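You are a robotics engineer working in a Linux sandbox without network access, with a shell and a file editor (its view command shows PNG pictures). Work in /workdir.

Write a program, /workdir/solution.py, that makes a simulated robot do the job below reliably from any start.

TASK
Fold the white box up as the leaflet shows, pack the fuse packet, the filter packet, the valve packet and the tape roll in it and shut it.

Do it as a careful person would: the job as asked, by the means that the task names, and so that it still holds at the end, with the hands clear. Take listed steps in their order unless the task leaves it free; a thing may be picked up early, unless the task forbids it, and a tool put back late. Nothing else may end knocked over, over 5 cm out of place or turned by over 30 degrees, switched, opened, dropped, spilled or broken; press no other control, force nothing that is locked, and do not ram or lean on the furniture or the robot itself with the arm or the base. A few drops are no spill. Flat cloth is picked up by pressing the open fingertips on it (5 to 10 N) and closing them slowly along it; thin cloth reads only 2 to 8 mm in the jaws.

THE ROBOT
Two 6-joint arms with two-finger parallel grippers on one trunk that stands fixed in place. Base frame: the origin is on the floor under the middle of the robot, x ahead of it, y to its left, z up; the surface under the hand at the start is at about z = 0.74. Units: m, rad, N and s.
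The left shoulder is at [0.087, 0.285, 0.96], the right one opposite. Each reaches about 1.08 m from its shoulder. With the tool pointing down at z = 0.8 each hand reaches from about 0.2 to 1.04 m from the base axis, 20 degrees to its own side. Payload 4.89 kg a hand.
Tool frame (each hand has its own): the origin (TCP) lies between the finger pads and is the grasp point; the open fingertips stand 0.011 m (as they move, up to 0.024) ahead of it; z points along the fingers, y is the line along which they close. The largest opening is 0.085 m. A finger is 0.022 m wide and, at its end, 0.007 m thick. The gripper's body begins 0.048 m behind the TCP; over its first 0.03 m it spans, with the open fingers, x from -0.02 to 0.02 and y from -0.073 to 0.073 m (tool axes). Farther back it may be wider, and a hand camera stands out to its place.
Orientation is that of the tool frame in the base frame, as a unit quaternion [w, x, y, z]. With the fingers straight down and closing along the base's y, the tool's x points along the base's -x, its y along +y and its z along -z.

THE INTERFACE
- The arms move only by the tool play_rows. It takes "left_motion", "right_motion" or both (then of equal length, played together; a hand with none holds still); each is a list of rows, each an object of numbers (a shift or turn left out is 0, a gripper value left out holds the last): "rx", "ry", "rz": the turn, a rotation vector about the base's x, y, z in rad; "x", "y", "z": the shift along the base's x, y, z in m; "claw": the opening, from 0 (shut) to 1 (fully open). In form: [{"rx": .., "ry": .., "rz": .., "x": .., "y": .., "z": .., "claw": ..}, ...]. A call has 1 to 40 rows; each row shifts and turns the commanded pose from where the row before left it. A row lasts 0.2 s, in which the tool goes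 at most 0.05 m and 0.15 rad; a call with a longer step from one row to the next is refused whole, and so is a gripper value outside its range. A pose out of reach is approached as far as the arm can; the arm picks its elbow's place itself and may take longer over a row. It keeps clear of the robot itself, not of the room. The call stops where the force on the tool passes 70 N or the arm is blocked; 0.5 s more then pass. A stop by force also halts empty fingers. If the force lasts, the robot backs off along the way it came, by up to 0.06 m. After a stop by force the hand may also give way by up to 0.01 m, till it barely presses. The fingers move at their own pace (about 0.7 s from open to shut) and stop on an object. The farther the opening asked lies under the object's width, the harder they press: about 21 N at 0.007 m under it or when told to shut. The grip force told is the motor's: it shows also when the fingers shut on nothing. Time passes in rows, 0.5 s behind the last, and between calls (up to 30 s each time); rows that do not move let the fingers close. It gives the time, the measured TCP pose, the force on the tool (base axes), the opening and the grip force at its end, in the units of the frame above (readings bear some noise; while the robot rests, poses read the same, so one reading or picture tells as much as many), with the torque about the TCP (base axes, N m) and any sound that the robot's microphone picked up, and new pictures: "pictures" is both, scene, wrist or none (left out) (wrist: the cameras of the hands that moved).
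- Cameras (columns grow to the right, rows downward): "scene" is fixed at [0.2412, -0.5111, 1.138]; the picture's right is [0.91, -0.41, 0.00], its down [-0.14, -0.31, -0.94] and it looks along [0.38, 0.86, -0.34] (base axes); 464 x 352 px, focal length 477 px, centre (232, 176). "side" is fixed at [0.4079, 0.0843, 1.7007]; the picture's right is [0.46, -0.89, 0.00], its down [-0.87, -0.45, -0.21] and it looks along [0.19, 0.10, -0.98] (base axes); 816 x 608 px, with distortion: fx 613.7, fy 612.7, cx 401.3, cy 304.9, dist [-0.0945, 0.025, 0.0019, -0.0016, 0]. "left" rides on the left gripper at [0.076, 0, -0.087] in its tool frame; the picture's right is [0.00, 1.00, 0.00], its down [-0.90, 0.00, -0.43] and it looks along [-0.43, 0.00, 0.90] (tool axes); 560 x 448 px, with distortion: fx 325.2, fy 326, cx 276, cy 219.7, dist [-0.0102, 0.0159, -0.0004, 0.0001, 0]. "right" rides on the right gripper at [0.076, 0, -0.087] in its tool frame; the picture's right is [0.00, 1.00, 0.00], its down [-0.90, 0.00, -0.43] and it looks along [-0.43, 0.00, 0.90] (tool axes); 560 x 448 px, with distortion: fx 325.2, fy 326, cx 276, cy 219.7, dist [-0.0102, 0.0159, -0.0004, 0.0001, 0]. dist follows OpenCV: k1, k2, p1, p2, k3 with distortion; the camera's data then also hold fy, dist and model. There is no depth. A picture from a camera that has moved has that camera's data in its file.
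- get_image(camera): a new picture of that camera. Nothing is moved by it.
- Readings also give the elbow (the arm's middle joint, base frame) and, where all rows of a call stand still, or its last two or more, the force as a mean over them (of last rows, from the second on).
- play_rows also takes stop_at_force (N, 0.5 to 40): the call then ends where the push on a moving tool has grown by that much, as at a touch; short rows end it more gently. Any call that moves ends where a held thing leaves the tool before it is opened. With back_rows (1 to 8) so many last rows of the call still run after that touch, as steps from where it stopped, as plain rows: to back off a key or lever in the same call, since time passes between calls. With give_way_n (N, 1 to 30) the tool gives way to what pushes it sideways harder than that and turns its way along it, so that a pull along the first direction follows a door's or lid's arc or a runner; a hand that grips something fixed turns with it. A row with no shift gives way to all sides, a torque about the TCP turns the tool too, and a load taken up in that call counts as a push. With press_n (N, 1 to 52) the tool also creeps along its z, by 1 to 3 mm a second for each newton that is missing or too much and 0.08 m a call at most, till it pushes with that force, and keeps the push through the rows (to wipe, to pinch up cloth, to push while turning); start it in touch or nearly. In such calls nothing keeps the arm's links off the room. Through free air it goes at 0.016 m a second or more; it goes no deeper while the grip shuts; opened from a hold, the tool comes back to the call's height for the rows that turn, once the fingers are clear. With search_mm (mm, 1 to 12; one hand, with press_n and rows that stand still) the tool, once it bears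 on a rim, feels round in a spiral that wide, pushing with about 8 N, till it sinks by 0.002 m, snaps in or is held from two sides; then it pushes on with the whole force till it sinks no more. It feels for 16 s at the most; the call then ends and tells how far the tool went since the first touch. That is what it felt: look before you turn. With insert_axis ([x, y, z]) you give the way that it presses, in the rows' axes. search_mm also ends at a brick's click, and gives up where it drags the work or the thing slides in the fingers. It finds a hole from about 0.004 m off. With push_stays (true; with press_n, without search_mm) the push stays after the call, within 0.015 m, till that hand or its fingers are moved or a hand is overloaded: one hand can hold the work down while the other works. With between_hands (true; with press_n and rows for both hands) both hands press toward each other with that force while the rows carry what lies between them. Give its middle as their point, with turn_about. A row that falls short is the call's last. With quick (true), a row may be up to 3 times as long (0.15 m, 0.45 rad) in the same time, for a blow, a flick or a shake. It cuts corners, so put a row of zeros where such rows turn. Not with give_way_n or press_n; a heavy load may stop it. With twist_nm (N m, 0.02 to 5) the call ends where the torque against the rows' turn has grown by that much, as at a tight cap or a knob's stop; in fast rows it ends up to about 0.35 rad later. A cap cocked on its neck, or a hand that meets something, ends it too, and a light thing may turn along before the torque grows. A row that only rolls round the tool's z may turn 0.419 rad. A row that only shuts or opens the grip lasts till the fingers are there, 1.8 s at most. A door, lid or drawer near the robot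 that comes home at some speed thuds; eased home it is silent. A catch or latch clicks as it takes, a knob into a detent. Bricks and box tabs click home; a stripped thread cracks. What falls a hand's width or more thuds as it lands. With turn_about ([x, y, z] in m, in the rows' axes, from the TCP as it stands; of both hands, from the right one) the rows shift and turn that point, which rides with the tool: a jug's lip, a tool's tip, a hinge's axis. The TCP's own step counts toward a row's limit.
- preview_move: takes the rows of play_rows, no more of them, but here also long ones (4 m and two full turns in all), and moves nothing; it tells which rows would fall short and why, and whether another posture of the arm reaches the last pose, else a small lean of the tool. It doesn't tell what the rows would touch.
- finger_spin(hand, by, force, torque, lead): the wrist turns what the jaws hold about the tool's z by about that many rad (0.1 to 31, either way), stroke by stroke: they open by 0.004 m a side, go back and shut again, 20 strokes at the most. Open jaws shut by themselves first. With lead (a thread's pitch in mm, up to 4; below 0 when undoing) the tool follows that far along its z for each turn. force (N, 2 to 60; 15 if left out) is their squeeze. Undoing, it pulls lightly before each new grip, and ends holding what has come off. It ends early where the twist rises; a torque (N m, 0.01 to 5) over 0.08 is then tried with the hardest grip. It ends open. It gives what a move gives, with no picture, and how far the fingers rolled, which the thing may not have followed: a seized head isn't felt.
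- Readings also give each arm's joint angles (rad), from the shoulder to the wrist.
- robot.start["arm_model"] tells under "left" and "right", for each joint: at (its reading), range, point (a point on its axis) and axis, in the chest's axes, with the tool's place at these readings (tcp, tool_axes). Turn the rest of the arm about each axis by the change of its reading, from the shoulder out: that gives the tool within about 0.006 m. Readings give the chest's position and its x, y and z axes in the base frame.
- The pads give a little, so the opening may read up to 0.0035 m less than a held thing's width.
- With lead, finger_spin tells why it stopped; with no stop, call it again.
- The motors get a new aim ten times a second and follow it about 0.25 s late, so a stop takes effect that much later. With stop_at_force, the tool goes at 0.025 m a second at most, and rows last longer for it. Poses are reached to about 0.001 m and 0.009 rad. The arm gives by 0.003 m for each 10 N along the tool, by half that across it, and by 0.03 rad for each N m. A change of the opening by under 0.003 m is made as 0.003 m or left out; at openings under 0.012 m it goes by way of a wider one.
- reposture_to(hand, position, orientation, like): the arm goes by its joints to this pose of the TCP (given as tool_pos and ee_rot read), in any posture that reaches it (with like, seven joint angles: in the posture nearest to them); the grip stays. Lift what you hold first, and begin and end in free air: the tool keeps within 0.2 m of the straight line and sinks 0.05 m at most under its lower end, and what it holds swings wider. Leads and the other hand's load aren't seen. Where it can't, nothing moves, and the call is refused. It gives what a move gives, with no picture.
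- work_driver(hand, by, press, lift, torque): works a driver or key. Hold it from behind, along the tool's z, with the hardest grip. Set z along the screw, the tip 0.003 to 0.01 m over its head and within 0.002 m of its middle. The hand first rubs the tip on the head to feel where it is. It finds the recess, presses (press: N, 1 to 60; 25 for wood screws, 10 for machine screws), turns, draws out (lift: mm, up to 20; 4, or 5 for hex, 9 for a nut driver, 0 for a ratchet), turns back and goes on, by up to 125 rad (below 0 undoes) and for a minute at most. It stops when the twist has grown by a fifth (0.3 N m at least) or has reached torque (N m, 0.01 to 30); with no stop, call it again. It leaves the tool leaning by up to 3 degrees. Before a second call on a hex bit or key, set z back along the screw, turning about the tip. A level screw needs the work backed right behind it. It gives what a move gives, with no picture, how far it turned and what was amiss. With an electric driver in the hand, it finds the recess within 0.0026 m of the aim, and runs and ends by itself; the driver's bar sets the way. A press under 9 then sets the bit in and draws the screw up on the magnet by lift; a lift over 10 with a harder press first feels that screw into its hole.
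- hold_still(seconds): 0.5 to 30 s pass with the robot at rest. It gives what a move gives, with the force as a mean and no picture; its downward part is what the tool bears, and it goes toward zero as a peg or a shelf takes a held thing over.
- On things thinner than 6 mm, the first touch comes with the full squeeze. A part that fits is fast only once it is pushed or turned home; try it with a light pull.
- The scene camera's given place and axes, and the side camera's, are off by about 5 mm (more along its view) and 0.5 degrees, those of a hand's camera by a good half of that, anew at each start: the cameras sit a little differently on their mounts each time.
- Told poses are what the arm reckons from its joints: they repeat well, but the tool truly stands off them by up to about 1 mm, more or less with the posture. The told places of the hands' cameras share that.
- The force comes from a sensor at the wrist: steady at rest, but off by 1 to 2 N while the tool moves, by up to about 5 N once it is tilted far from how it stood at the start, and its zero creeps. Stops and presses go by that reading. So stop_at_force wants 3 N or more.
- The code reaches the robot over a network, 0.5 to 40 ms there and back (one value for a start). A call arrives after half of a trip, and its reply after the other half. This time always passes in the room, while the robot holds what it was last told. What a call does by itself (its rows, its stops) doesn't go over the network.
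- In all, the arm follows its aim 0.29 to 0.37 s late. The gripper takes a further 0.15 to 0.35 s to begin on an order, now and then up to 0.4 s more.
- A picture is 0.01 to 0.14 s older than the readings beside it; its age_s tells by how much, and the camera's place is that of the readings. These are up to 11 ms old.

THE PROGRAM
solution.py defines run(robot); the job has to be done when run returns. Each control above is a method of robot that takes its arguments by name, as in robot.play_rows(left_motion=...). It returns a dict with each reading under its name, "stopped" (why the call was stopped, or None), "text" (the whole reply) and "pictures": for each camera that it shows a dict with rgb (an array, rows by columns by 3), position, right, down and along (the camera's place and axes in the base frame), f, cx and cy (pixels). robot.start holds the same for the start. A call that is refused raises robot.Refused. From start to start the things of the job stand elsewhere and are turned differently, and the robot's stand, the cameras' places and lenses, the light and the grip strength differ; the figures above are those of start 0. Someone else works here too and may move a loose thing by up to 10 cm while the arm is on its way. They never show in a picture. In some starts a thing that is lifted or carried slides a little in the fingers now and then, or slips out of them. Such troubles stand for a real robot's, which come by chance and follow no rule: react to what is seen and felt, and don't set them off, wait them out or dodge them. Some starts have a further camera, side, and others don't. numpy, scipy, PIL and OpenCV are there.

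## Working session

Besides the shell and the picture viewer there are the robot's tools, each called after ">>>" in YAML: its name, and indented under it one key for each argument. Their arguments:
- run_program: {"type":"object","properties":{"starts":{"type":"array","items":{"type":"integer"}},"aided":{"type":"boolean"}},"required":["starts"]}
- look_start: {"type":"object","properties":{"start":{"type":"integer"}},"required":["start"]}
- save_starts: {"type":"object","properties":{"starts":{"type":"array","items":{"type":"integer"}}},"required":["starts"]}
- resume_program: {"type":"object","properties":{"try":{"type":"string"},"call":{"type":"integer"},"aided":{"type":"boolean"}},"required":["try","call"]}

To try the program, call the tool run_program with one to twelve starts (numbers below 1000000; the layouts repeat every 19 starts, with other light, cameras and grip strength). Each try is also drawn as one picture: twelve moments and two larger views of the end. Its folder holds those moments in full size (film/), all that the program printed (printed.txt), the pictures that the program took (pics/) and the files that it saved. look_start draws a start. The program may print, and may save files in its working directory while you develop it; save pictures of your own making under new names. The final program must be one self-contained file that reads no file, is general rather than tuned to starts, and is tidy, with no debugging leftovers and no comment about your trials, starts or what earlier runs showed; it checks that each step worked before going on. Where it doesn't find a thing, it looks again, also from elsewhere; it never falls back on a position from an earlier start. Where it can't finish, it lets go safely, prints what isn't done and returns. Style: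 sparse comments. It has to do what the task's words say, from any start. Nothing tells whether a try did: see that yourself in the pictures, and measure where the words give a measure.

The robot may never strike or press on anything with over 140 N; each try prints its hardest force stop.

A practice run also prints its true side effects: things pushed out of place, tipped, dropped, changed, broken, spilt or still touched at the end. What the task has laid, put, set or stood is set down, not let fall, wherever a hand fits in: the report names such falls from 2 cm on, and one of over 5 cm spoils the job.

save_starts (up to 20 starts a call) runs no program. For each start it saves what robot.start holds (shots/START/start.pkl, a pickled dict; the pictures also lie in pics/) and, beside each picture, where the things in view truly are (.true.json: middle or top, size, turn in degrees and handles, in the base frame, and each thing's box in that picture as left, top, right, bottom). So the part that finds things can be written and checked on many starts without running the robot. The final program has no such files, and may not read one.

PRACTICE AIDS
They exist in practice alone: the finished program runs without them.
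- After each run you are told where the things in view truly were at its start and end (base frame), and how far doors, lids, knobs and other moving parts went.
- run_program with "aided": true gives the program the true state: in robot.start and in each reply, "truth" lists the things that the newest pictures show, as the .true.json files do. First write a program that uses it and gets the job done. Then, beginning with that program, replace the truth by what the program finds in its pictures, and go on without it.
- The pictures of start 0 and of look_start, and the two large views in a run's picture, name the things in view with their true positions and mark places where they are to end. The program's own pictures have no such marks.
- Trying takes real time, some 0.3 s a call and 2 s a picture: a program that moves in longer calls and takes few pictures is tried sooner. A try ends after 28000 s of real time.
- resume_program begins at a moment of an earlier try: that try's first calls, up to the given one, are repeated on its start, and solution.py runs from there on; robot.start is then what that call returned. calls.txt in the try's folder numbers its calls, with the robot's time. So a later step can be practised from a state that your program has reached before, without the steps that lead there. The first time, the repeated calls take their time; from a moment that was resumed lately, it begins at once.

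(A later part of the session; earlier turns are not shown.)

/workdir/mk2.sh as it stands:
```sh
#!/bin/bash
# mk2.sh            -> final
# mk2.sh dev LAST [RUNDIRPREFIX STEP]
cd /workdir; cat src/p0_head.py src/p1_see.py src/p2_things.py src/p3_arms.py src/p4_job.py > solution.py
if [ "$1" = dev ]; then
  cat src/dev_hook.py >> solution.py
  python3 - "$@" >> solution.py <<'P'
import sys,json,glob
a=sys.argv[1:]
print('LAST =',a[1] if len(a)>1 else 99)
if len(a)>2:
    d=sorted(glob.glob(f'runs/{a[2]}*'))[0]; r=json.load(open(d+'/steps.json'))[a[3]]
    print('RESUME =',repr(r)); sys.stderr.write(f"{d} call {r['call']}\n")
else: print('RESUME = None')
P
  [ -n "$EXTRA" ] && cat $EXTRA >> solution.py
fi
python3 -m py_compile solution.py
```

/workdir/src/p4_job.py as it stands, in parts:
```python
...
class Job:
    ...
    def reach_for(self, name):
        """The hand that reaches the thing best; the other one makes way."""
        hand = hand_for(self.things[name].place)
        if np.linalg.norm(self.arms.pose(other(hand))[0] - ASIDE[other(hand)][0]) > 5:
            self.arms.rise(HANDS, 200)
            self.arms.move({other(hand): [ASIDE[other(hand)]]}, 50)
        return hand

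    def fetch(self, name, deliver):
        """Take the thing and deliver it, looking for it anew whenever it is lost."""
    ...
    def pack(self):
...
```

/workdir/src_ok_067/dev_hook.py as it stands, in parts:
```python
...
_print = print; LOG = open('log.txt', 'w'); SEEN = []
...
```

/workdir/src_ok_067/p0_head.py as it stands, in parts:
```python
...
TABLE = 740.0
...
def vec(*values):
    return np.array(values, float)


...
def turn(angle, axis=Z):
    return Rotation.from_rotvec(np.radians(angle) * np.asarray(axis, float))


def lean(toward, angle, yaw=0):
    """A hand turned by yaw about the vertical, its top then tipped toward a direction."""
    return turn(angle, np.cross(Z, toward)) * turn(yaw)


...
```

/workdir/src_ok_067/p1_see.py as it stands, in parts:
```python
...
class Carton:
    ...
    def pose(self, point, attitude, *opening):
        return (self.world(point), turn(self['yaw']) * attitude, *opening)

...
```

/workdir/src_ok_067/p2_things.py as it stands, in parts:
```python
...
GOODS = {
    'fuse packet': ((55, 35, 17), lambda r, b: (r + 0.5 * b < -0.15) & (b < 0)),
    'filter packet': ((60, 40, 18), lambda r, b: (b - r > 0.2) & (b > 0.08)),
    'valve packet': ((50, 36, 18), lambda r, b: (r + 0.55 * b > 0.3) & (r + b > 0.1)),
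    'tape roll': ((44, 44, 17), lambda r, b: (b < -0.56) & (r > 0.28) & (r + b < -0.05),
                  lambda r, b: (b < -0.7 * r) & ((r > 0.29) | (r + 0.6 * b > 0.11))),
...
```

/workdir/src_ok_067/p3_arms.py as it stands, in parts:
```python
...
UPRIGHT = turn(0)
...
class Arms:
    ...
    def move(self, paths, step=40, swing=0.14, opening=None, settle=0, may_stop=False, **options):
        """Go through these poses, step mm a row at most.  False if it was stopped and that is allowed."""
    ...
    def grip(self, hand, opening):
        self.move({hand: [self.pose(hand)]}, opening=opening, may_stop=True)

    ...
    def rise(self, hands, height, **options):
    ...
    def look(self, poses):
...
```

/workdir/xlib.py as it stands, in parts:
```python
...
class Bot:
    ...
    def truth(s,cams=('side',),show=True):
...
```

>>> run_program:
  starts: [110,111,112,113,114,115,116,117,118]
  aided: true

```text
start 110: the program ran to its end; ended at 863 s after 323 calls; force stops 0; side effects: none; picture: runs/069_start110/film.png
truly, at the start (base frame, m): white box middle [0.334, 0.198, 0.741], turned -15.0 degrees; fuse packet middle [0.626, 0.466, 0.748], turned 73.0 degrees; white box inside top [0.335, 0.2, 0.743], turned -15.0 degrees; filter packet middle [0.577, 0.285, 0.749], turned 83.0 degrees; valve packet middle [0.57, 0.132, 0.749], turned 140.0 degrees; tape roll middle [0.519, 0.056, 0.748], turned -116.0 degrees; heater bar middle [0.608, -0.16, 0.746], turned 0.0 degrees; white box right front ear middle [0.418, 0.065, 0.741], turned to -0.0 degrees (shut 90.0, open 0.0); white box lid flap middle [0.412, 0.49, 0.741], turned to 0.0 degrees (shut 90.0, open 0.0); drip tray middle [0.608, -0.205, 0.747], turned 0.0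 degrees; box leaflet middle [0.784, 0.171, 0.873], turned -93.0 degrees; white box right side middle [0.446, 0.168, 0.741], turned to 0.0 degrees (shut 90.0, open 0.0); white box right lid wing middle [0.49, 0.373, 0.741], turned to 0.0 degrees (shut 90.0, open 0.0); oblong gasket middle [0.608, -0.265, 0.746], turned 0.0 degrees; white box lid middle [0.387, 0.397, 0.741], turned to 0.0 degrees (shut 90.0, open 0.0); white box wall top middle [0.3, 0.069, 0.741], turned to -0.0 degrees (shut 90.0, open 0.0)
truly, at the end (base frame, m): white box middle [0.376, -0.054, 0.741], turned 0.0 degrees; fuse packet middle [0.345, -0.017, 0.751], turned 91.0 degrees; white box inside top [0.376, -0.052, 0.743], turned 0.0 degrees; filter packet middle [0.409, -0.017, 0.752], turned 90.0 degrees; valve packet middle [0.345, -0.082, 0.752], turned -90.0 degrees; tape roll middle [0.41, -0.08, 0.751], turned -22.0 degrees; white box wall top middle [0.377, -0.133, 0.79], turned to 89.5 degrees (shut 90.0, open 0.0); white box lid middle [0.376, -0.047, 0.788], turned to 93.7 degrees (shut 90.0, open 0.0); white box front wall middle [0.377, -0.136, 0.766], turned to 89.4 degrees (shut 90.0, open 0.0); white box inner wall middle [0.377, -0.129, 0.766], turned to 89.7 degrees (shut 90.0, open 0.0); white box lid flap middle [0.377, -0.124, 0.766], turned to 86.0 degrees (shut 90.0, open 0.0); white box left front ear middle [0.315, -0.133, 0.766], turned to 89.6 degrees (shut 90.0, open 0.0); white box right front ear middle [0.439, -0.132, 0.766], turned to 89.6 degrees (shut 90.0, open 0.0); white box right lid wing middle [0.462, -0.049, 0.769], turned to 95.4 degrees (shut 90.0, open 0.0); white box left lid wing middle [0.291, -0.05, 0.769], turned to 95.0 degrees (shut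 90.0, open 0.0); white box left side middle [0.285, -0.055, 0.766], turned to 89.6 degrees (shut 90.0, open 0.0)
truly, parts that move: white box right front ear turns from 90 (shut) to 0 (open) degrees: -0 at the start, -69.4 to 156.8 on the way, 89.6 at the end; white box lid flap turns from 90 (shut) to 0 (open) degrees: 0 at the start, -0.1 to 119.6 on the way, 86 at the end; white box right side turns from 90 (shut) to 0 (open) degrees: 0 at the start, 0 to 158 on the way, 89.4 at the end; white box right lid wing turns from 90 (shut) to 0 (open) degrees: 0 at the start, 0 to 161.6 on the way, 95.4 at the end; white box lid turns from 90 (shut) to 0 (open) degrees: 0 at the start, -0.3 to 93.7 on the way, 93.7 at the end; white box wall top turns from 90 (shut) to 0 (open) degrees: -0 at the start, -0 to 91.8 on the way, 89.5 at the end; white box right back ear turns from 90 (shut) to 0 (open) degrees: 0 at the start, -69.4 to 159 on the way, 91.4 at the end; white box back wall turns from 90 (shut) to 0 (open) degrees: -0 at the start, -1 to 91 on the way, 87.7 at the end
DONE 863.3 [323] [0, 0, 1, 2, 2, 1, 2, 3, 1, 1, 1]

start 111: the program ran to its end; ended at 822 s after 310 calls; force stops 0; side effects: none; picture: runs/069_start111/film.png
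truly, at the start (base frame, m): white box middle [0.417, 0.121, 0.741], turned 14.0 degrees; fuse packet middle [0.604, 0.38, 0.748], turned 118.0 degrees; white box inside top [0.417, 0.122, 0.743], turned 14.0 degrees; filter packet middle [0.653, 0.228, 0.749], turned 114.0 degrees; valve packet middle [0.667, 0.079, 0.749], turned -65.0 degrees; tape roll middle [0.586, -0.057, 0.748], turned -131.0 degrees; white box right front ear middle [0.556, 0.046, 0.741], turned to -0.0 degrees (shut 90.0, open 0.0); white box inner wall middle [0.457, -0.034, 0.741], turned to 0.0 degrees (shut 90.0, open 0.0); white box wall top middle [0.451, -0.008, 0.741], turned to -0.0 degrees (shut 90.0, open 0.0); white box front wall middle [0.444, 0.018, 0.741], turned to -0.0 degrees (shut 90.0, open 0.0); white box right lid wing middle [0.467, 0.35, 0.741], turned to 0.0 degrees (shut 90.0, open 0.0); white box right side middle [0.529, 0.15, 0.741], turned to 0.0 degrees (shut 90.0, open 0.0); heater bar middle [0.658, -0.26, 0.746], turned 0.0 degrees; white box right back ear middle [0.503, 0.251, 0.741], turned to 0.0 degrees (shut 90.0, open 0.0); white box left front ear middle [0.332, -0.012, 0.741], turned to -0.0 degrees (shut 90.0, open 0.0); white box lid middle [0.366, 0.32, 0.741], turned to 0.0 degrees (shut 90.0, open 0.0)
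truly, at the end (base frame, m): white box middle [0.394, -0.053, 0.741], turned 0.0 degrees; fuse packet middle [0.362, -0.017, 0.751], turned -90.0 degrees; white box inside top [0.394, -0.051, 0.743], turned 0.0 degrees; filter packet middle [0.427, -0.018, 0.752], turned -90.0 degrees; valve packet middle [0.361, -0.082, 0.752], turned 90.0 degrees; tape roll middle [0.428, -0.081, 0.751], turned -33.0 degrees; white box wall top middle [0.394, -0.131, 0.79], turned to 90.2 degrees (shut 90.0, open 0.0); white box lid middle [0.394, -0.046, 0.788], turned to 93.6 degrees (shut 90.0, open 0.0); white box lid flap middle [0.394, -0.123, 0.767], turned to 86.1 degrees (shut 90.0, open 0.0); white box front wall middle [0.394, -0.134, 0.766], turned to 89.4 degrees (shut 90.0, open 0.0); white box inner wall middle [0.394, -0.127, 0.766], turned to 89.0 degrees (shut 90.0, open 0.0); white box left front ear middle [0.332, -0.131, 0.765], turned to 89.6 degrees (shut 90.0, open 0.0); white box right front ear middle [0.456, -0.131, 0.765], turned to 89.6 degrees (shut 90.0, open 0.0); white box left lid wing middle [0.309, -0.049, 0.769], turned to 94.9 degrees (shut 90.0, open 0.0); white box right lid wing middle [0.479, -0.048, 0.769], turned to 95.3 degrees (shut 90.0, open 0.0); white box left side middle [0.303, -0.053, 0.766], turned to 90.7 degrees (shut 90.0, open 0.0)
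truly, parts that move: white box right front ear turns from 90 (shut) to 0 (open) degrees: -0 at the start, -68 to 156.2 on the way, 89.6 at the end; white box inner wall turns from 90 (shut) to 0 (open) degrees: 0 at the start, 0 to 152.4 on the way, 89 at the end; white box wall top turns from 90 (shut) to 0 (open) degrees: -0 at the start, -0 to 93.7 on the way, 90.2 at the end; white box front wall turns from 90 (shut) to 0 (open) degrees: -0 at the start, -0.1 to 90.7 on the way, 89.4 at the end; white box right lid wing turns from 90 (shut) to 0 (open) degrees: 0 at the start, 0 to 161.5 on the way, 95.3 at the end; white box right side turns from 90 (shut) to 0 (open) degrees: 0 at the start, 0 to 157.6 on the way, 90.7 at the end; white box right back ear turns from 90 (shut) to 0 (open) degrees: 0 at the start, -68 to 159.5 on the way, 91.3 at the end; white box left front ear turns from 90 (shut) to 0 (open) degrees: -0 at the start, -68.2 to 153.3 on the way, 89.6 at the end
Interrupted: the grip missed the tape roll [10]
DONE 821.8 [310] [0, 0, 1, 2, 2, 1, 2, 3, 1, 1, 1]

start 112: the program ran to its end; ended at 801 s after 299 calls; force stops 0; side effects: none; picture: runs/069_start112/film.png
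truly, at the start (base frame, m): white box middle [0.41, 0.055, 0.741], turned -17.0 degrees; fuse packet middle [0.651, 0.225, 0.748], turned 108.0 degrees; white box inside top [0.411, 0.057, 0.743], turned -17.0 degrees; filter packet middle [0.616, 0.136, 0.749], turned -94.0 degrees; valve packet middle [0.609, 0.409, 0.749], turned 175.0 degrees; tape roll middle [0.63, 0.005, 0.748], turned 67.0 degrees; white box lid flap middle [0.5, 0.344, 0.741], turned to 0.0 degrees (shut 90.0, open 0.0); white box right front ear middle [0.489, -0.082, 0.741], turned to -0.0 degrees (shut 90.0, open 0.0); white box right side middle [0.521, 0.021, 0.741], turned to 0.0 degrees (shut 90.0, open 0.0); heater bar middle [0.658, -0.21, 0.746], turned 0.0 degrees; white box right lid wing middle [0.573, 0.224, 0.741], turned to 0.0 degrees (shut 90.0, open 0.0); drip tray middle [0.658, -0.255, 0.747], turned 0.0 degrees; white box right back ear middle [0.552, 0.121, 0.741], turned to 0.0 degrees (shut 90.0, open 0.0); white box lid middle [0.471, 0.252, 0.741], turned to 0.0 degrees (shut 90.0, open 0.0); box leaflet middle [0.838, 0.124, 0.873], turned -94.0 degrees; white box front wall middle [0.379, -0.046, 0.741], turned to -0.0 degrees (shut 90.0, open 0.0)
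truly, at the end (base frame, m): white box middle [0.398, -0.054, 0.741], turned 1.0 degrees; fuse packet middle [0.364, -0.019, 0.751], turned -88.0 degrees; white box inside top [0.398, -0.052, 0.743], turned 1.0 degrees; filter packet middle [0.429, -0.018, 0.752], turned -89.0 degrees; valve packet middle [0.365, -0.083, 0.752], turned -89.0 degrees; tape roll middle [0.431, -0.081, 0.751], turned 158.0 degrees; white box wall top middle [0.399, -0.133, 0.789], turned to 91.3 degrees (shut 90.0, open 0.0); white box lid middle [0.398, -0.047, 0.788], turned to 93.7 degrees (shut 90.0, open 0.0); white box front wall middle [0.399, -0.136, 0.766], turned to 89.4 degrees (shut 90.0, open 0.0); white box lid flap middle [0.399, -0.124, 0.766], turned to 86.1 degrees (shut 90.0, open 0.0); white box inner wall middle [0.399, -0.129, 0.766], turned to 87.9 degrees (shut 90.0, open 0.0); white box right front ear middle [0.461, -0.131, 0.765], turned to 89.6 degrees (shut 90.0, open 0.0); white box left front ear middle [0.337, -0.134, 0.765], turned to 89.6 degrees (shut 90.0, open 0.0); white box right lid wing middle [0.483, -0.048, 0.769], turned to 95.2 degrees (shut 90.0, open 0.0); white box left lid wing middle [0.312, -0.051, 0.769], turned to 94.8 degrees (shut 90.0, open 0.0); white box right side middle [0.489, -0.052, 0.766], turned to 90.5 degrees (shut 90.0, open 0.0)
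truly, parts that move: white box lid flap turns from 90 (shut) to 0 (open) degrees: 0 at the start, 0 to 121.5 on the way, 86.1 at the end; white box right front ear turns from 90 (shut) to 0 (open) degrees: -0 at the start, -68 to 156.1 on the way, 89.6 at the end; white box right side turns from 90 (shut) to 0 (open) degrees: 0 at the start, 0 to 157.6 on the way, 90.5 at the end; white box right lid wing turns from 90 (shut) to 0 (open) degrees: 0 at the start, 0 to 161.4 on the way, 95.2 at the end; white box right back ear turns from 90 (shut) to 0 (open) degrees: 0 at the start, -68 to 157.9 on the way, 91.9 at the end; white box lid turns from 90 (shut) to 0 (open) degrees: 0 at the start, -0.4 to 93.7 on the way, 93.7 at the end; white box front wall turns from 90 (shut) to 0 (open) degrees: -0 at the start, -0.1 to 90.7 on the way, 89.4 at the end; white box wall top turns from 90 (shut) to 0 (open) degrees: -0 at the start, -0 to 93.8 on the way, 91.3 at the end
DONE 801.4 [299] [0, 0, 1, 2, 2, 1, 2, 3, 1, 1, 1]

start 113: the program ran to its end; ended at 811 s after 300 calls; force stops 0; side effects: none; picture: runs/069_start113/film.png
truly, at the start (base frame, m): white box middle [0.434, -0.002, 0.741], turned 23.0 degrees; fuse packet middle [0.696, 0.258, 0.748], turned -150.0 degrees; white box inside top [0.433, 0.0, 0.743], turned 23.0 degrees; filter packet middle [0.558, 0.216, 0.749], turned 79.0 degrees; valve packet middle [0.643, 0.127, 0.749], turned -60.0 degrees; tape roll middle [0.726, 0.164, 0.748], turned 1.0 degrees; white box right front ear middle [0.582, -0.054, 0.741], turned to -0.0 degrees (shut 90.0, open 0.0); white box wall top middle [0.487, -0.124, 0.741], turned to -0.0 degrees (shut 90.0, open 0.0); white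 box inner wall middle [0.498, -0.148, 0.741], turned to 0.0 degrees (shut 90.0, open 0.0); white box front wall middle [0.476, -0.099, 0.741], turned to -0.0 degrees (shut 90.0, open 0.0); white box right side middle [0.54, 0.045, 0.741], turned to 0.0 degrees (shut 90.0, open 0.0); heater bar middle [0.658, -0.26, 0.746], turned 0.0 degrees; white box left front ear middle [0.371, -0.146, 0.741], turned to -0.0 degrees (shut 90.0, open 0.0); drip tray middle [0.658, -0.305, 0.747], turned 0.0 degrees; white box left side middle [0.328, -0.048, 0.741], turned to 0.0 degrees (shut 90.0, open 0.0); white box right lid wing middle [0.447, 0.233, 0.741], turned to 0.0 degrees (shut 90.0, open 0.0)
truly, at the end (base frame, m): white box middle [0.391, -0.057, 0.741], turned 0.0 degrees; fuse packet middle [0.358, -0.021, 0.751], turned -90.0 degrees; white box inside top [0.391, -0.055, 0.743], turned 0.0 degrees; filter packet middle [0.424, -0.022, 0.752], turned 90.0 degrees; valve packet middle [0.359, -0.085, 0.752], turned 90.0 degrees; tape roll middle [0.424, -0.084, 0.751], turned 91.0 degrees; white box wall top middle [0.391, -0.135, 0.789], turned to 90.6 degrees (shut 90.0, open 0.0); white box lid middle [0.391, -0.05, 0.788], turned to 93.6 degrees (shut 90.0, open 0.0); white box lid flap middle [0.391, -0.127, 0.766], turned to 86.1 degrees (shut 90.0, open 0.0); white box front wall middle [0.391, -0.139, 0.766], turned to 89.4 degrees (shut 90.0, open 0.0); white box inner wall middle [0.391, -0.131, 0.766], turned to 88.5 degrees (shut 90.0, open 0.0); white box left front ear middle [0.329, -0.135, 0.765], turned to 89.6 degrees (shut 90.0, open 0.0); white box right front ear middle [0.453, -0.135, 0.765], turned to 89.6 degrees (shut 90.0, open 0.0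); white box left lid wing middle [0.305, -0.052, 0.769], turned to 94.6 degrees (shut 90.0, open 0.0); white box right lid wing middle [0.476, -0.053, 0.769], turned to 94.9 degrees (shut 90.0, open 0.0); white box left side middle [0.299, -0.057, 0.766], turned to 90.6 degrees (shut 90.0, open 0.0)
truly, parts that move: white box right front ear turns from 90 (shut) to 0 (open) degrees: -0 at the start, -68 to 157.7 on the way, 89.6 at the end; white box wall top turns from 90 (shut) to 0 (open) degrees: -0 at the start, -0 to 93.7 on the way, 90.6 at the end; white box inner wall turns from 90 (shut) to 0 (open) degrees: 0 at the start, 0 to 152.7 on the way, 88.5 at the end; white box front wall turns from 90 (shut) to 0 (open) degrees: -0 at the start, -0.1 to 90.7 on the way, 89.4 at the end; white box right side turns from 90 (shut) to 0 (open) degrees: 0 at the start, 0 to 157.6 on the way, 90.6 at the end; white box left front ear turns from 90 (shut) to 0 (open) degrees: -0 at the start, -70 to 146.1 on the way, 89.6 at the end; white box left side turns from 90 (shut) to 0 (open) degrees: 0 at the start, 0 to 158.2 on the way, 90.6 at the end; white box right lid wing turns from 90 (shut) to 0 (open) degrees: 0 at the start, 0 to 160.8 on the way, 94.9 at the end
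DONE 811.3 [300] [0, 0, 1, 2, 2, 1, 2, 3, 1, 1, 1]

start 114: the program ran to its end; ended at 844 s after 323 calls; force stops 0; side effects: none; picture: runs/069_start114/film.png
truly, at the start (base frame, m): white box middle [0.522, 0.152, 0.741], turned 6.0 degrees; fuse packet middle [0.692, 0.445, 0.748], turned 167.0 degrees; white box inside top [0.522, 0.154, 0.743], turned 6.0 degrees; filter packet middle [0.735, 0.221, 0.749], turned -12.0 degrees; valve packet middle [0.734, 0.082, 0.749], turned -7.0 degrees; tape roll middle [0.668, -0.051, 0.748], turned -104.0 degrees; white box inner wall middle [0.538, -0.007, 0.741], turned to 0.0 degrees (shut 90.0, open 0.0); white box wall top middle [0.535, 0.02, 0.741], turned to -0.0 degrees (shut 90.0, open 0.0); white box front wall middle [0.532, 0.047, 0.741], turned to -0.0 degrees (shut 90.0, open 0.0); white box right front ear middle [0.647, 0.056, 0.741], turned to -0.0 degrees (shut 90.0, open 0.0); white box left front ear middle [0.417, 0.034, 0.741], turned to -0.0 degrees (shut 90.0, open 0.0); white box lid middle [0.502, 0.357, 0.741], turned to 0.0 degrees (shut 90.0, open 0.0); white box right lid wing middle [0.607, 0.371, 0.741], turned to 0.0 degrees (shut 90.0, open 0.0); white box lid flap middle [0.493, 0.453, 0.741], turned to 0.0 degrees (shut 90.0, open 0.0); heater bar middle [0.708, -0.21, 0.746], turned 0.0 degrees; white box right side middle [0.637, 0.163, 0.741], turned to 0.0 degrees (shut 90.0, open 0.0)
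truly, at the end (base frame, m): white box middle [0.439, -0.054, 0.741], turned 0.0 degrees; fuse packet middle [0.407, -0.019, 0.751], turned -90.0 degrees; white box inside top [0.439, -0.052, 0.743], turned 0.0 degrees; filter packet middle [0.472, -0.018, 0.752], turned 91.0 degrees; valve packet middle [0.406, -0.082, 0.752], turned 90.0 degrees; tape roll middle [0.472, -0.081, 0.751], turned -15.0 degrees; white box wall top middle [0.44, -0.133, 0.789], turned to 90.8 degrees (shut 90.0, open 0.0); white box lid middle [0.439, -0.047, 0.788], turned to 93.7 degrees (shut 90.0, open 0.0); white box front wall middle [0.44, -0.136, 0.766], turned to 89.4 degrees (shut 90.0, open 0.0); white box lid flap middle [0.439, -0.124, 0.766], turned to 86.0 degrees (shut 90.0, open 0.0); white box inner wall middle [0.44, -0.129, 0.766], turned to 88.4 degrees (shut 90.0, open 0.0); white box left front ear middle [0.378, -0.133, 0.765], turned to 89.6 degrees (shut 90.0, open 0.0); white box right front ear middle [0.501, -0.132, 0.765], turned to 89.6 degrees (shut 90.0, open 0.0); white box left lid wing middle [0.354, -0.05, 0.769], turned to 95.0 degrees (shut 90.0, open 0.0); white box right lid wing middle [0.525, -0.05, 0.769], turned to 95.4 degrees (shut 90.0, open 0.0); white box left side middle [0.348, -0.054, 0.766], turned to 90.8 degrees (shut 90.0, open 0.0)
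truly, parts that move: white box inner wall turns from 90 (shut) to 0 (open) degrees: 0 at the start, 0 to 152.3 on the way, 88.4 at the end; white box wall top turns from 90 (shut) to 0 (open) degrees: -0 at the start, -0.1 to 93.7 on the way, 90.8 at the end; white box front wall turns from 90 (shut) to 0 (open) degrees: -0 at the start, -0.1 to 90.7 on the way, 89.4 at the end; white box right front ear turns from 90 (shut) to 0 (open) degrees: -0 at the start, -68.6 to 155.4 on the way, 89.6 at the end; white box left front ear turns from 90 (shut) to 0 (open) degrees: -0 at the start, -69.9 to 148.2 on the way, 89.6 at the end; white box lid turns from 90 (shut) to 0 (open) degrees: 0 at the start, -0.4 to 93.7 on the way, 93.7 at the end; white box right lid wing turns from 90 (shut) to 0 (open) degrees: 0 at the start, 0 to 161.6 on the way, 95.4 at the end; white box lid flap turns from 90 (shut) to 0 (open) degrees: 0 at the start, 0 to 119.7 on the way, 86 at the end
Interrupted: stopped in row 5 (left hand): the held thing left the tool; the commanded pose is now the measured one [25]
DONE 843.6 [323] [0, 0, 1, 2, 2, 1, 2, 3, 1, 1, 1]

start 115: the program ran to its end; ended at 825 s after 310 calls; force stops 0; side effects: none; picture: runs/069_start115/film.png
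truly, at the start (base frame, m): white box middle [0.448, 0.011, 0.741], turned 36.0 degrees; fuse packet middle [0.614, 0.26, 0.748], turned 2.0 degrees; white box inside top [0.447, 0.012, 0.743], turned 36.0 degrees; filter packet middle [0.671, 0.097, 0.749], turned 142.0 degrees; valve packet middle [0.737, 0.244, 0.749], turned -162.0 degrees; tape roll middle [0.703, -0.078, 0.748], turned 64.0 degrees; heater bar middle [0.708, -0.26, 0.746], turned 0.0 degrees; drip tray middle [0.708, -0.305, 0.747], turned 0.0 degrees; white box inner wall middle [0.542, -0.119, 0.741], turned to -0.0 degrees (shut 90.0, open 0.0); white box wall top middle [0.526, -0.097, 0.741], turned to -0.0 degrees (shut 90.0, open 0.0); oblong gasket middle [0.708, -0.365, 0.746], turned 0.0 degrees; white box front wall middle [0.51, -0.075, 0.741], turned to -0.0 degrees (shut 90.0, open 0.0); white box left front ear middle [0.418, -0.144, 0.741], turned to -0.0 degrees (shut 90.0, open 0.0); white box right front ear middle [0.605, -0.008, 0.741], turned to -0.0 degrees (shut 90.0, open 0.0); box leaflet middle [0.909, 0.146, 0.873], turned -90.0 degrees; dark lid middle [0.708, -0.453, 0.752], turned 0.0 degrees
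truly, at the end (base frame, m): white box middle [0.439, -0.055, 0.741], turned 0.0 degrees; fuse packet middle [0.405, -0.021, 0.751], turned 90.0 degrees; white box inside top [0.439, -0.054, 0.743], turned 0.0 degrees; filter packet middle [0.471, -0.02, 0.752], turned -90.0 degrees; valve packet middle [0.406, -0.083, 0.752], turned -89.0 degrees; tape roll middle [0.471, -0.083, 0.751], turned 158.0 degrees; white box wall top middle [0.44, -0.134, 0.79], turned to 90.4 degrees (shut 90.0, open 0.0); white box lid middle [0.439, -0.048, 0.788], turned to 93.5 degrees (shut 90.0, open 0.0); white box lid flap middle [0.439, -0.126, 0.767], turned to 86.2 degrees (shut 90.0, open 0.0); white box front wall middle [0.44, -0.137, 0.766], turned to 89.4 degrees (shut 90.0, open 0.0); white box inner wall middle [0.439, -0.13, 0.766], turned to 88.8 degrees (shut 90.0, open 0.0); white box right front ear middle [0.502, -0.133, 0.765], turned to 89.6 degrees (shut 90.0, open 0.0); white box left front ear middle [0.378, -0.134, 0.765], turned to 89.6 degrees (shut 90.0, open 0.0); white box right lid wing middle [0.524, -0.051, 0.77], turned to 95.0 degrees (shut 90.0, open 0.0); white box left lid wing middle [0.353, -0.052, 0.77], turned to 94.9 degrees (shut 90.0, open 0.0); white box right side middle [0.53, -0.055, 0.766], turned to 90.7 degrees (shut 90.0, open 0.0)
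truly, parts that move: white box inner wall turns from 90 (shut) to 0 (open) degrees: -0 at the start, -0.1 to 152.7 on the way, 88.8 at the end; white box wall top turns from 90 (shut) to 0 (open) degrees: -0 at the start, -0.1 to 93.7 on the way, 90.4 at the end; white box front wall turns from 90 (shut) to 0 (open) degrees: -0 at the start, -0.1 to 90.7 on the way, 89.4 at the end; white box left front ear turns from 90 (shut) to 0 (open) degrees: -0 at the start, -68.1 to 147.3 on the way, 89.6 at the end; white box right front ear turns from 90 (shut) to 0 (open) degrees: -0 at the start, -69 to 158.3 on the way, 89.6 at the end; white box right side turns from 90 (shut) to 0 (open) degrees: 0 at the start, 0 to 157.9 on the way, 90.7 at the end; white box right back ear turns from 90 (shut) to 0 (open) degrees: 0 at the start, -69 to 158 on the way, 91.4 at the end; white box right lid wing turns from 90 (shut) to 0 (open) degrees: 0 at the start, 0 to 161.1 on the way, 95 at the end
DONE 824.9 [310] [0, 0, 1, 2, 2, 1, 2, 3, 1, 1, 1]

start 116: the program ran to its end; ended at 824 s after 318 calls; force stops 0; side effects: none; picture: runs/069_start116/film.png
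truly, at the start (base frame, m): white box middle [0.413, 0.128, 0.741], turned 32.0 degrees; fuse packet middle [0.537, 0.309, 0.748], turned -94.0 degrees; white box inside top [0.412, 0.13, 0.743], turned 32.0 degrees; filter packet middle [0.6, 0.208, 0.749], turned 98.0 degrees; valve packet middle [0.681, 0.055, 0.749], turned 112.0 degrees; tape roll middle [0.67, -0.068, 0.748], turned -32.0 degrees; heater bar middle [0.658, -0.26, 0.746], turned 0.0 degrees; drip tray middle [0.658, -0.305, 0.747], turned 0.0 degrees; oblong gasket middle [0.658, -0.365, 0.746], turned 0.0 degrees; dark lid middle [0.658, -0.453, 0.752], turned 0.0 degrees; white box right lid wing middle [0.392, 0.362, 0.741], turned to 0.0 degrees (shut 90.0, open 0.0); white box right back ear middle [0.456, 0.279, 0.741], turned to 0.0 degrees (shut 90.0, open 0.0); white box inner wall middle [0.497, -0.008, 0.741], turned to -0.0 degrees (shut 90.0, open 0.0); white box lid middle [0.304, 0.304, 0.741], turned to -0.0 degrees (shut 90.0, open 0.0); white box right side middle [0.511, 0.189, 0.741], turned to 0.0 degrees (shut 90.0, open 0.0); white box wall top middle [0.483, 0.015, 0.741], turned to -0.0 degrees (shut 90.0, open 0.0)
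truly, at the end (base frame, m): white box middle [0.39, -0.055, 0.741], turned 1.0 degrees; fuse packet middle [0.358, -0.022, 0.751], turned -89.0 degrees; white box inside top [0.39, -0.053, 0.743], turned 1.0 degrees; filter packet middle [0.423, -0.021, 0.752], turned -89.0 degrees; valve packet middle [0.359, -0.085, 0.752], turned -89.0 degrees; tape roll middle [0.425, -0.084, 0.751], turned 60.0 degrees; white box wall top middle [0.391, -0.133, 0.789], turned to 91.0 degrees (shut 90.0, open 0.0); white box lid middle [0.39, -0.048, 0.787], turned to 93.8 degrees (shut 90.0, open 0.0); white box front wall middle [0.391, -0.137, 0.766], turned to 89.4 degrees (shut 90.0, open 0.0); white box inner wall middle [0.391, -0.129, 0.766], turned to 88.2 degrees (shut 90.0, open 0.0); white box lid flap middle [0.391, -0.125, 0.766], turned to 85.9 degrees (shut 90.0, open 0.0); white box right front ear middle [0.453, -0.132, 0.766], turned to 89.6 degrees (shut 90.0, open 0.0); white box left front ear middle [0.329, -0.134, 0.766], turned to 89.6 degrees (shut 90.0, open 0.0); white box right lid wing middle [0.475, -0.049, 0.769], turned to 95.0 degrees (shut 90.0, open 0.0); white box left lid wing middle [0.305, -0.051, 0.769], turned to 94.7 degrees (shut 90.0, open 0.0); white box right side middle [0.482, -0.054, 0.766], turned to 90.0 degrees (shut 90.0, open 0.0)
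truly, parts that move: white box right lid wing turns from 90 (shut) to 0 (open) degrees: 0 at the start, 0 to 161 on the way, 95 at the end; white box right back ear turns from 90 (shut) to 0 (open) degrees: 0 at the start, -68.3 to 157.1 on the way, 91.7 at the end; white box inner wall turns from 90 (shut) to 0 (open) degrees: -0 at the start, -0 to 153.2 on the way, 88.2 at the end; white box lid turns from 90 (shut) to 0 (open) degrees: -0 at the start, -0.3 to 93.8 on the way, 93.8 at the end; white box right side turns from 90 (shut) to 0 (open) degrees: 0 at the start, 0 to 157.6 on the way, 90 at the end; white box wall top turns from 90 (shut) to 0 (open) degrees: -0 at the start, -0 to 93.8 on the way, 91 at the end; white box lid flap turns from 90 (shut) to 0 (open) degrees: 0 at the start, 0 to 119.6 on the way, 85.9 at the end; white box back wall turns from 90 (shut) to 0 (open) degrees: -0 at the start, -0.8 to 91.1 on the way, 87.7 at the end
Interrupted: the grip missed the filter packet [34]
DONE 823.9 [318] [0, 0, 1, 2, 2, 1, 2, 3, 1, 1, 1]

start 117: the program ran to its end; ended at 818 s after 301 calls; force stops 0; side effects: none; picture: runs/069_start117/film.png
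truly, at the start (base frame, m): white box middle [0.48, 0.042, 0.741], turned -33.0 degrees; fuse packet middle [0.628, 0.405, 0.748], turned -148.0 degrees; white box inside top [0.481, 0.043, 0.743], turned -33.0 degrees; filter packet middle [0.658, 0.211, 0.752], turned -173.0 degrees; valve packet middle [0.727, 0.181, 0.752], turned -84.0 degrees; tape roll middle [0.728, 0.042, 0.748], turned 120.0 degrees; white box lid flap middle [0.646, 0.294, 0.741], turned to 0.0 degrees (shut 90.0, open 0.0); white box left lid wing middle [0.507, 0.275, 0.741], turned to 0.0 degrees (shut 90.0, open 0.0); white box right front ear middle [0.517, -0.111, 0.741], turned to 0.0 degrees (shut 90.0, open 0.0); white box right side middle [0.576, -0.022, 0.741], turned to 0.0 degrees (shut 90.0, open 0.0); white box lid middle [0.593, 0.214, 0.741], turned to 0.0 degrees (shut 90.0, open 0.0); heater bar middle [0.708, -0.26, 0.746], turned 0.0 degrees; white box front wall middle [0.422, -0.046, 0.741], turned to -0.0 degrees (shut 90.0, open 0.0); white box wall top middle [0.406, -0.069, 0.741], turned to 0.0 degrees (shut 90.0, open 0.0); drip tray middle [0.708, -0.305, 0.747], turned 0.0 degrees; white box inner wall middle [0.392, -0.092, 0.741], turned to 0.0 degrees (shut 90.0, open 0.0)
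truly, at the end (base frame, m): white box middle [0.442, -0.057, 0.741], turned 0.0 degrees; fuse packet middle [0.41, -0.022, 0.751], turned -90.0 degrees; white box inside top [0.442, -0.056, 0.743], turned 0.0 degrees; filter packet middle [0.475, -0.023, 0.752], turned -90.0 degrees; valve packet middle [0.41, -0.087, 0.752], turned 90.0 degrees; tape roll middle [0.477, -0.088, 0.751], turned -157.0 degrees; white box wall top middle [0.443, -0.136, 0.79], turned to 90.3 degrees (shut 90.0, open 0.0); white box lid middle [0.442, -0.05, 0.788], turned to 93.8 degrees (shut 90.0, open 0.0); white box front wall middle [0.443, -0.139, 0.766], turned to 89.4 degrees (shut 90.0, open 0.0); white box inner wall middle [0.443, -0.132, 0.766], turned to 88.9 degrees (shut 90.0, open 0.0); white box lid flap middle [0.443, -0.128, 0.766], turned to 86.0 degrees (shut 90.0, open 0.0); white box left front ear middle [0.381, -0.136, 0.765], turned to 89.6 degrees (shut 90.0, open 0.0); white box right front ear middle [0.505, -0.136, 0.765], turned to 89.6 degrees (shut 90.0, open 0.0); white box left lid wing middle [0.357, -0.053, 0.769], turned to 94.9 degrees (shut 90.0, open 0.0); white box right lid wing middle [0.528, -0.053, 0.769], turned to 94.7 degrees (shut 90.0, open 0.0); white box left side middle [0.351, -0.057, 0.766], turned to 90.6 degrees (shut 90.0, open 0.0)
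truly, parts that move: white box lid flap turns from 90 (shut) to 0 (open) degrees: 0 at the start, 0 to 117.5 on the way, 86 at the end; white box left lid wing turns from 90 (shut) to 0 (open) degrees: 0 at the start, 0 to 160.9 on the way, 94.9 at the end; white box right front ear turns from 90 (shut) to 0 (open) degrees: 0 at the start, -67.5 to 155.1 on the way, 89.6 at the end; white box right side turns from 90 (shut) to 0 (open) degrees: 0 at the start, 0 to 157.4 on the way, 90.6 at the end; white box lid turns from 90 (shut) to 0 (open) degrees: 0 at the start, -0.3 to 93.8 on the way, 93.8 at the end; white box front wall turns from 90 (shut) to 0 (open) degrees: -0 at the start, -0.1 to 90.6 on the way, 89.4 at the end; white box wall top turns from 90 (shut) to 0 (open) degrees: 0 at the start, 0 to 93.6 on the way, 90.3 at the end; white box inner wall turns from 90 (shut) to 0 (open) degrees: 0 at the start, 0 to 151.7 on the way, 88.9 at the end
DONE 818.2 [301] [0, 0, 1, 2, 2, 1, 2, 3, 1, 1, 1]

start 118: the program ran to its end; ended at 809 s after 305 calls; force stops 0; side effects: none; picture: runs/069_start118/film.png
truly, at the start (base frame, m): white box middle [0.652, -0.004, 0.741], turned -31.0 degrees; fuse packet middle [0.827, 0.084, 0.751], turned 60.0 degrees; white box inside top [0.653, -0.003, 0.743], turned -31.0 degrees; filter packet middle [0.637, 0.329, 0.749], turned -10.0 degrees; valve packet middle [0.829, -0.042, 0.749], turned 56.0 degrees; tape roll middle [0.788, 0.168, 0.751], turned 56.0 degrees; white box wall top middle [0.584, -0.118, 0.741], turned to -0.0 degrees (shut 90.0, open 0.0); white box inner wall middle [0.57, -0.141, 0.741], turned to -0.0 degrees (shut 90.0, open 0.0); white box front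 wall middle [0.598, -0.095, 0.741], turned to -0.0 degrees (shut 90.0, open 0.0); white box left lid wing middle [0.67, 0.23, 0.741], turned to 0.0 degrees (shut 90.0, open 0.0); white box left front ear middle [0.498, -0.037, 0.742], turned to -0.0 degrees (shut 90.0, open 0.0); white box right front ear middle [0.696, -0.156, 0.741], turned to -0.0 degrees (shut 90.0, open 0.0); white box left side middle [0.553, 0.055, 0.741], turned to 0.0 degrees (shut 90.0, open 0.0); white box left back ear middle [0.608, 0.146, 0.741], turned to 0.0 degrees (shut 90.0, open 0.0); white box right side middle [0.752, -0.064, 0.741], turned to 0.0 degrees (shut 90.0, open 0.0); white box lid flap middle [0.808, 0.255, 0.741], turned to 0.0 degrees (shut 90.0, open 0.0)
truly, at the end (base frame, m): white box middle [0.539, -0.056, 0.741], turned 0.0 degrees; fuse packet middle [0.506, -0.021, 0.751], turned 90.0 degrees; white box inside top [0.539, -0.055, 0.743], turned 0.0 degrees; filter packet middle [0.572, -0.02, 0.752], turned 90.0 degrees; valve packet middle [0.507, -0.083, 0.752], turned 90.0 degrees; tape roll middle [0.572, -0.084, 0.751], turned 149.0 degrees; white box wall top middle [0.539, -0.135, 0.79], turned to 90.4 degrees (shut 90.0, open 0.0); white box lid middle [0.539, -0.049, 0.787], turned to 94.0 degrees (shut 90.0, open 0.0); white box front wall middle [0.54, -0.138, 0.766], turned to 89.4 degrees (shut 90.0, open 0.0); white box inner wall middle [0.539, -0.131, 0.766], turned to 88.7 degrees (shut 90.0, open 0.0); white box lid flap middle [0.539, -0.127, 0.765], turned to 85.8 degrees (shut 90.0, open 0.0); white box right front ear middle [0.602, -0.134, 0.765], turned to 89.6 degrees (shut 90.0, open 0.0); white box left front ear middle [0.477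, -0.135, 0.765], turned to 89.6 degrees (shut 90.0, open 0.0); white box right lid wing middle [0.624, -0.051, 0.769], turned to 95.6 degrees (shut 90.0, open 0.0); white box left lid wing middle [0.453, -0.053, 0.769], turned to 94.6 degrees (shut 90.0, open 0.0); white box right side middle [0.63, -0.056, 0.766], turned to 90.6 degrees (shut 90.0, open 0.0)
truly, parts that move: white box wall top turns from 90 (shut) to 0 (open) degrees: -0 at the start, -0 to 93.6 on the way, 90.4 at the end; white box inner wall turns from 90 (shut) to 0 (open) degrees: -0 at the start, -0 to 152.7 on the way, 88.7 at the end; white box front wall turns from 90 (shut) to 0 (open) degrees: -0 at the start, -0.1 to 90.6 on the way, 89.4 at the end; white box left lid wing turns from 90 (shut) to 0 (open) degrees: 0 at the start, 0 to 160.5 on the way, 94.6 at the end; white box left front ear turns from 90 (shut) to 0 (open) degrees: -0 at the start, -70.4 to 146.8 on the way, 89.6 at the end; white box right front ear turns from 90 (shut) to 0 (open) degrees: -0 at the start, -69.8 to 159.2 on the way, 89.6 at the end; white box left side turns from 90 (shut) to 0 (open) degrees: 0 at the start, 0 to 158.3 on the way, 90.6 at the end; white box left back ear turns from 90 (shut) to 0 (open) degrees: 0 at the start, -70.4 to 159.4 on the way, 91.8 at the end
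DONE 809.1 [305] [0, 0, 1, 2, 2, 1, 2, 3, 1, 1, 1]
```

```bash
cd /workdir; rm -rf src_ok_067; cp -r src src_ok_069; cat > x.py <<'E'
_load = load
def load(job, d):
    _load(job, d); job.tabs_home = True
def upset(job):
    arms = job.arms
    job.reach_for('fuse packet')
    # shove the fuse packet toward the shoulder
    att = lean(U, 28, 0) 
    arms.move({'right': [(vec(398, -345, TABLE + 90), lean(U, 5, 90))]}, opening=0)
    t = job.things['fuse packet']
    def deliver(name, hand, grip):
        arms.rise([hand], 9, step=3)
        arms.move({hand: [(vec(345, -345, TABLE + 9), UPRIGHT)]}, 10, may_stop=True)
        arms.move({hand: [(vec(345, -345, TABLE + 4), UPRIGHT)]}, 3, may_stop=True)
        arms.grip(hand, 55); job.carrier = None; arms.rise([hand], 80)
        return True
    job.fetch('fuse packet', deliver)
    arms.move({'right': [(vec(388, -345, TABLE + 60), lean(U, 8, 90))]}, opening=0, settle=3)
    arms.move({'right': [(vec(388, -345, TABLE + 5), lean(U, 8, 90))]}, 10, may_stop=True, stop_at_force=8)
    arms.move({'right': [(vec(305, -350, TABLE + 7), lean(U, 22, 90))]}, 6, may_stop=True)
    arms.move({'right': [(vec(360, -350, TABLE + 100), lean(U, 10, 0))]}, 20)
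    # stand the valve packet on its long edge
    p = job.things['valve packet'].place
    a0, a1 = turn(90) * lean(U, 42), turn(90) * lean(U, -42)
    arms.move({'right': [(vec(*p, TABLE + 100), a0)]}, opening=66)
    arms.move({'right': [(vec(*p, TABLE + 9) - a0.apply(Z) * [4, 4, 0], a0)]}, 8, may_stop=True, stop_at_force=8)
    arms.grip('right', 43)
    arms.move({'right': [(vec(*p, TABLE + 60), a0), (vec(*p, TABLE + 60), a1)]}, 10, may_stop=True)
    arms.move({'right': [(vec(*p, TABLE + 12), a1)]}, 4, may_stop=True, stop_at_force=5)
    arms.grip('right', 66)
    arms.move({'right': [(arms.pose('right')[0] + 90 * Z, a1)]}, 10)
    arms.look({'right': (vec(380, -300, TABLE + 200), UPRIGHT)})
    _print({n: (t['centre'], t['yaw'], t['tilt']) for n, t in arms.robot.truth.items() if n in GOODS}, arms.robot.n)
def both(job):
    upset(job); Job.pack(job)
STEPS = STEPS[:9] + (('x', both),) + STEPS[10:]
E
EXTRA=x.py ./mk2.sh dev 9 069_start110 9
```

```text
runs/069_start110 call 251
```

>>> resume_program:
  try: "runs/069_start110"
  call: 251
  aided: true

```text
start 110: the program ran to its end; ended at 862 s after 84 calls; force stops 0; side effects: none; picture: runs/070_start110/film.png
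truly, at the start (base frame, m): white box middle [0.334, 0.198, 0.741], turned -15.0 degrees; fuse packet middle [0.626, 0.466, 0.748], turned 73.0 degrees; white box inside top [0.335, 0.2, 0.743], turned -15.0 degrees; filter packet middle [0.577, 0.285, 0.749], turned 83.0 degrees; valve packet middle [0.57, 0.132, 0.749], turned 140.0 degrees; tape roll middle [0.519, 0.056, 0.748], turned -116.0 degrees; heater bar middle [0.608, -0.16, 0.746], turned 0.0 degrees; white box right front ear middle [0.418, 0.065, 0.741], turned to -0.0 degrees (shut 90.0, open 0.0); white box lid flap middle [0.412, 0.49, 0.741], turned to 0.0 degrees (shut 90.0, open 0.0); drip tray middle [0.608, -0.205, 0.747], turned 0.0 degrees; box leaflet middle [0.784, 0.171, 0.873], turned -93.0 degrees; white box right side middle [0.446, 0.168, 0.741], turned to 0.0 degrees (shut 90.0, open 0.0); white box right lid wing middle [0.49, 0.373, 0.741], turned to 0.0 degrees (shut 90.0, open 0.0); oblong gasket middle [0.608, -0.265, 0.746], turned 0.0 degrees; white box lid middle [0.387, 0.397, 0.741], turned to 0.0 degrees (shut 90.0, open 0.0); white box wall top middle [0.3, 0.069, 0.741], turned to -0.0 degrees (shut 90.0, open 0.0)
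truly, at the end (base frame, m): white box middle [0.375, -0.049, 0.741], turned 0.0 degrees; fuse packet middle [0.342, -0.011, 0.751], turned 90.0 degrees; white box inside top [0.375, -0.047, 0.743], turned 0.0 degrees; filter packet middle [0.408, -0.012, 0.752], turned 90.0 degrees; valve packet middle [0.343, -0.076, 0.752], turned -89.0 degrees; tape roll middle [0.409, -0.076, 0.751], turned -23.0 degrees; white box lid flap middle [0.373, 0.179, 0.893], turned to 61.5 degrees (shut 90.0, open 0.0); white box wall top middle [0.376, -0.127, 0.79], turned to 90.1 degrees (shut 90.0, open 0.0); white box inner wall middle [0.376, -0.123, 0.766], turned to 89.1 degrees (shut 90.0, open 0.0); white box front wall middle [0.376, -0.131, 0.766], turned to 89.4 degrees (shut 90.0, open 0.0); white box right side middle [0.467, -0.048, 0.766], turned to 89.4 degrees (shut 90.0, open 0.0); white box left side middle [0.283, -0.049, 0.766], turned to 89.4 degrees (shut 90.0, open 0.0); white box right back ear middle [0.439, 0.028, 0.766], turned to 93.1 degrees (shut 90.0, open 0.0); white box right front ear middle [0.438, -0.127, 0.766], turned to 89.6 degrees (shut 90.0, open 0.0); white box left back ear middle [0.31, 0.028, 0.766], turned to 92.1 degrees (shut 90.0, open 0.0); white box left front ear middle [0.313, -0.128, 0.766], turned to 89.6 degrees (shut 90.0, open 0.0)
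truly, parts that move: white box right front ear turns from 90 (shut) to 0 (open) degrees: -0 at the start, -69.4 to 156.8 on the way, 89.6 at the end; white box lid flap turns from 90 (shut) to 0 (open) degrees: 0 at the start, -0.1 to 119.6 on the way, 61.5 at the end; white box right side turns from 90 (shut) to 0 (open) degrees: 0 at the start, 0 to 158 on the way, 89.4 at the end; white box right lid wing turns from 90 (shut) to 0 (open) degrees: 0 at the start, 0 to 161.6 on the way, 95.5 at the end; white box lid turns from 90 (shut) to 0 (open) degrees: 0 at the start, -0.3 to 14.2 on the way, 0.1 at the end; white box wall top turns from 90 (shut) to 0 (open) degrees: -0 at the start, -0 to 91.8 on the way, 90.1 at the end; white box right back ear turns from 90 (shut) to 0 (open) degrees: 0 at the start, -69.4 to 159 on the way, 93.1 at the end; white box back wall turns from 90 (shut) to 0 (open) degrees: -0 at the start, -1 to 90.8 on the way, 41.2 at the end
{'fuse packet': ([0.271, -0.347, 0.748], 0.0, 0), 'filter packet': ([0.439, -0.347, 0.749], 0.0, 0), 'valve packet': ([0.362, -0.273, 0.758], -180.0, 90), 'tape roll': ([0.441, -0.27, 0.748], -112.0, 0)} 275
```

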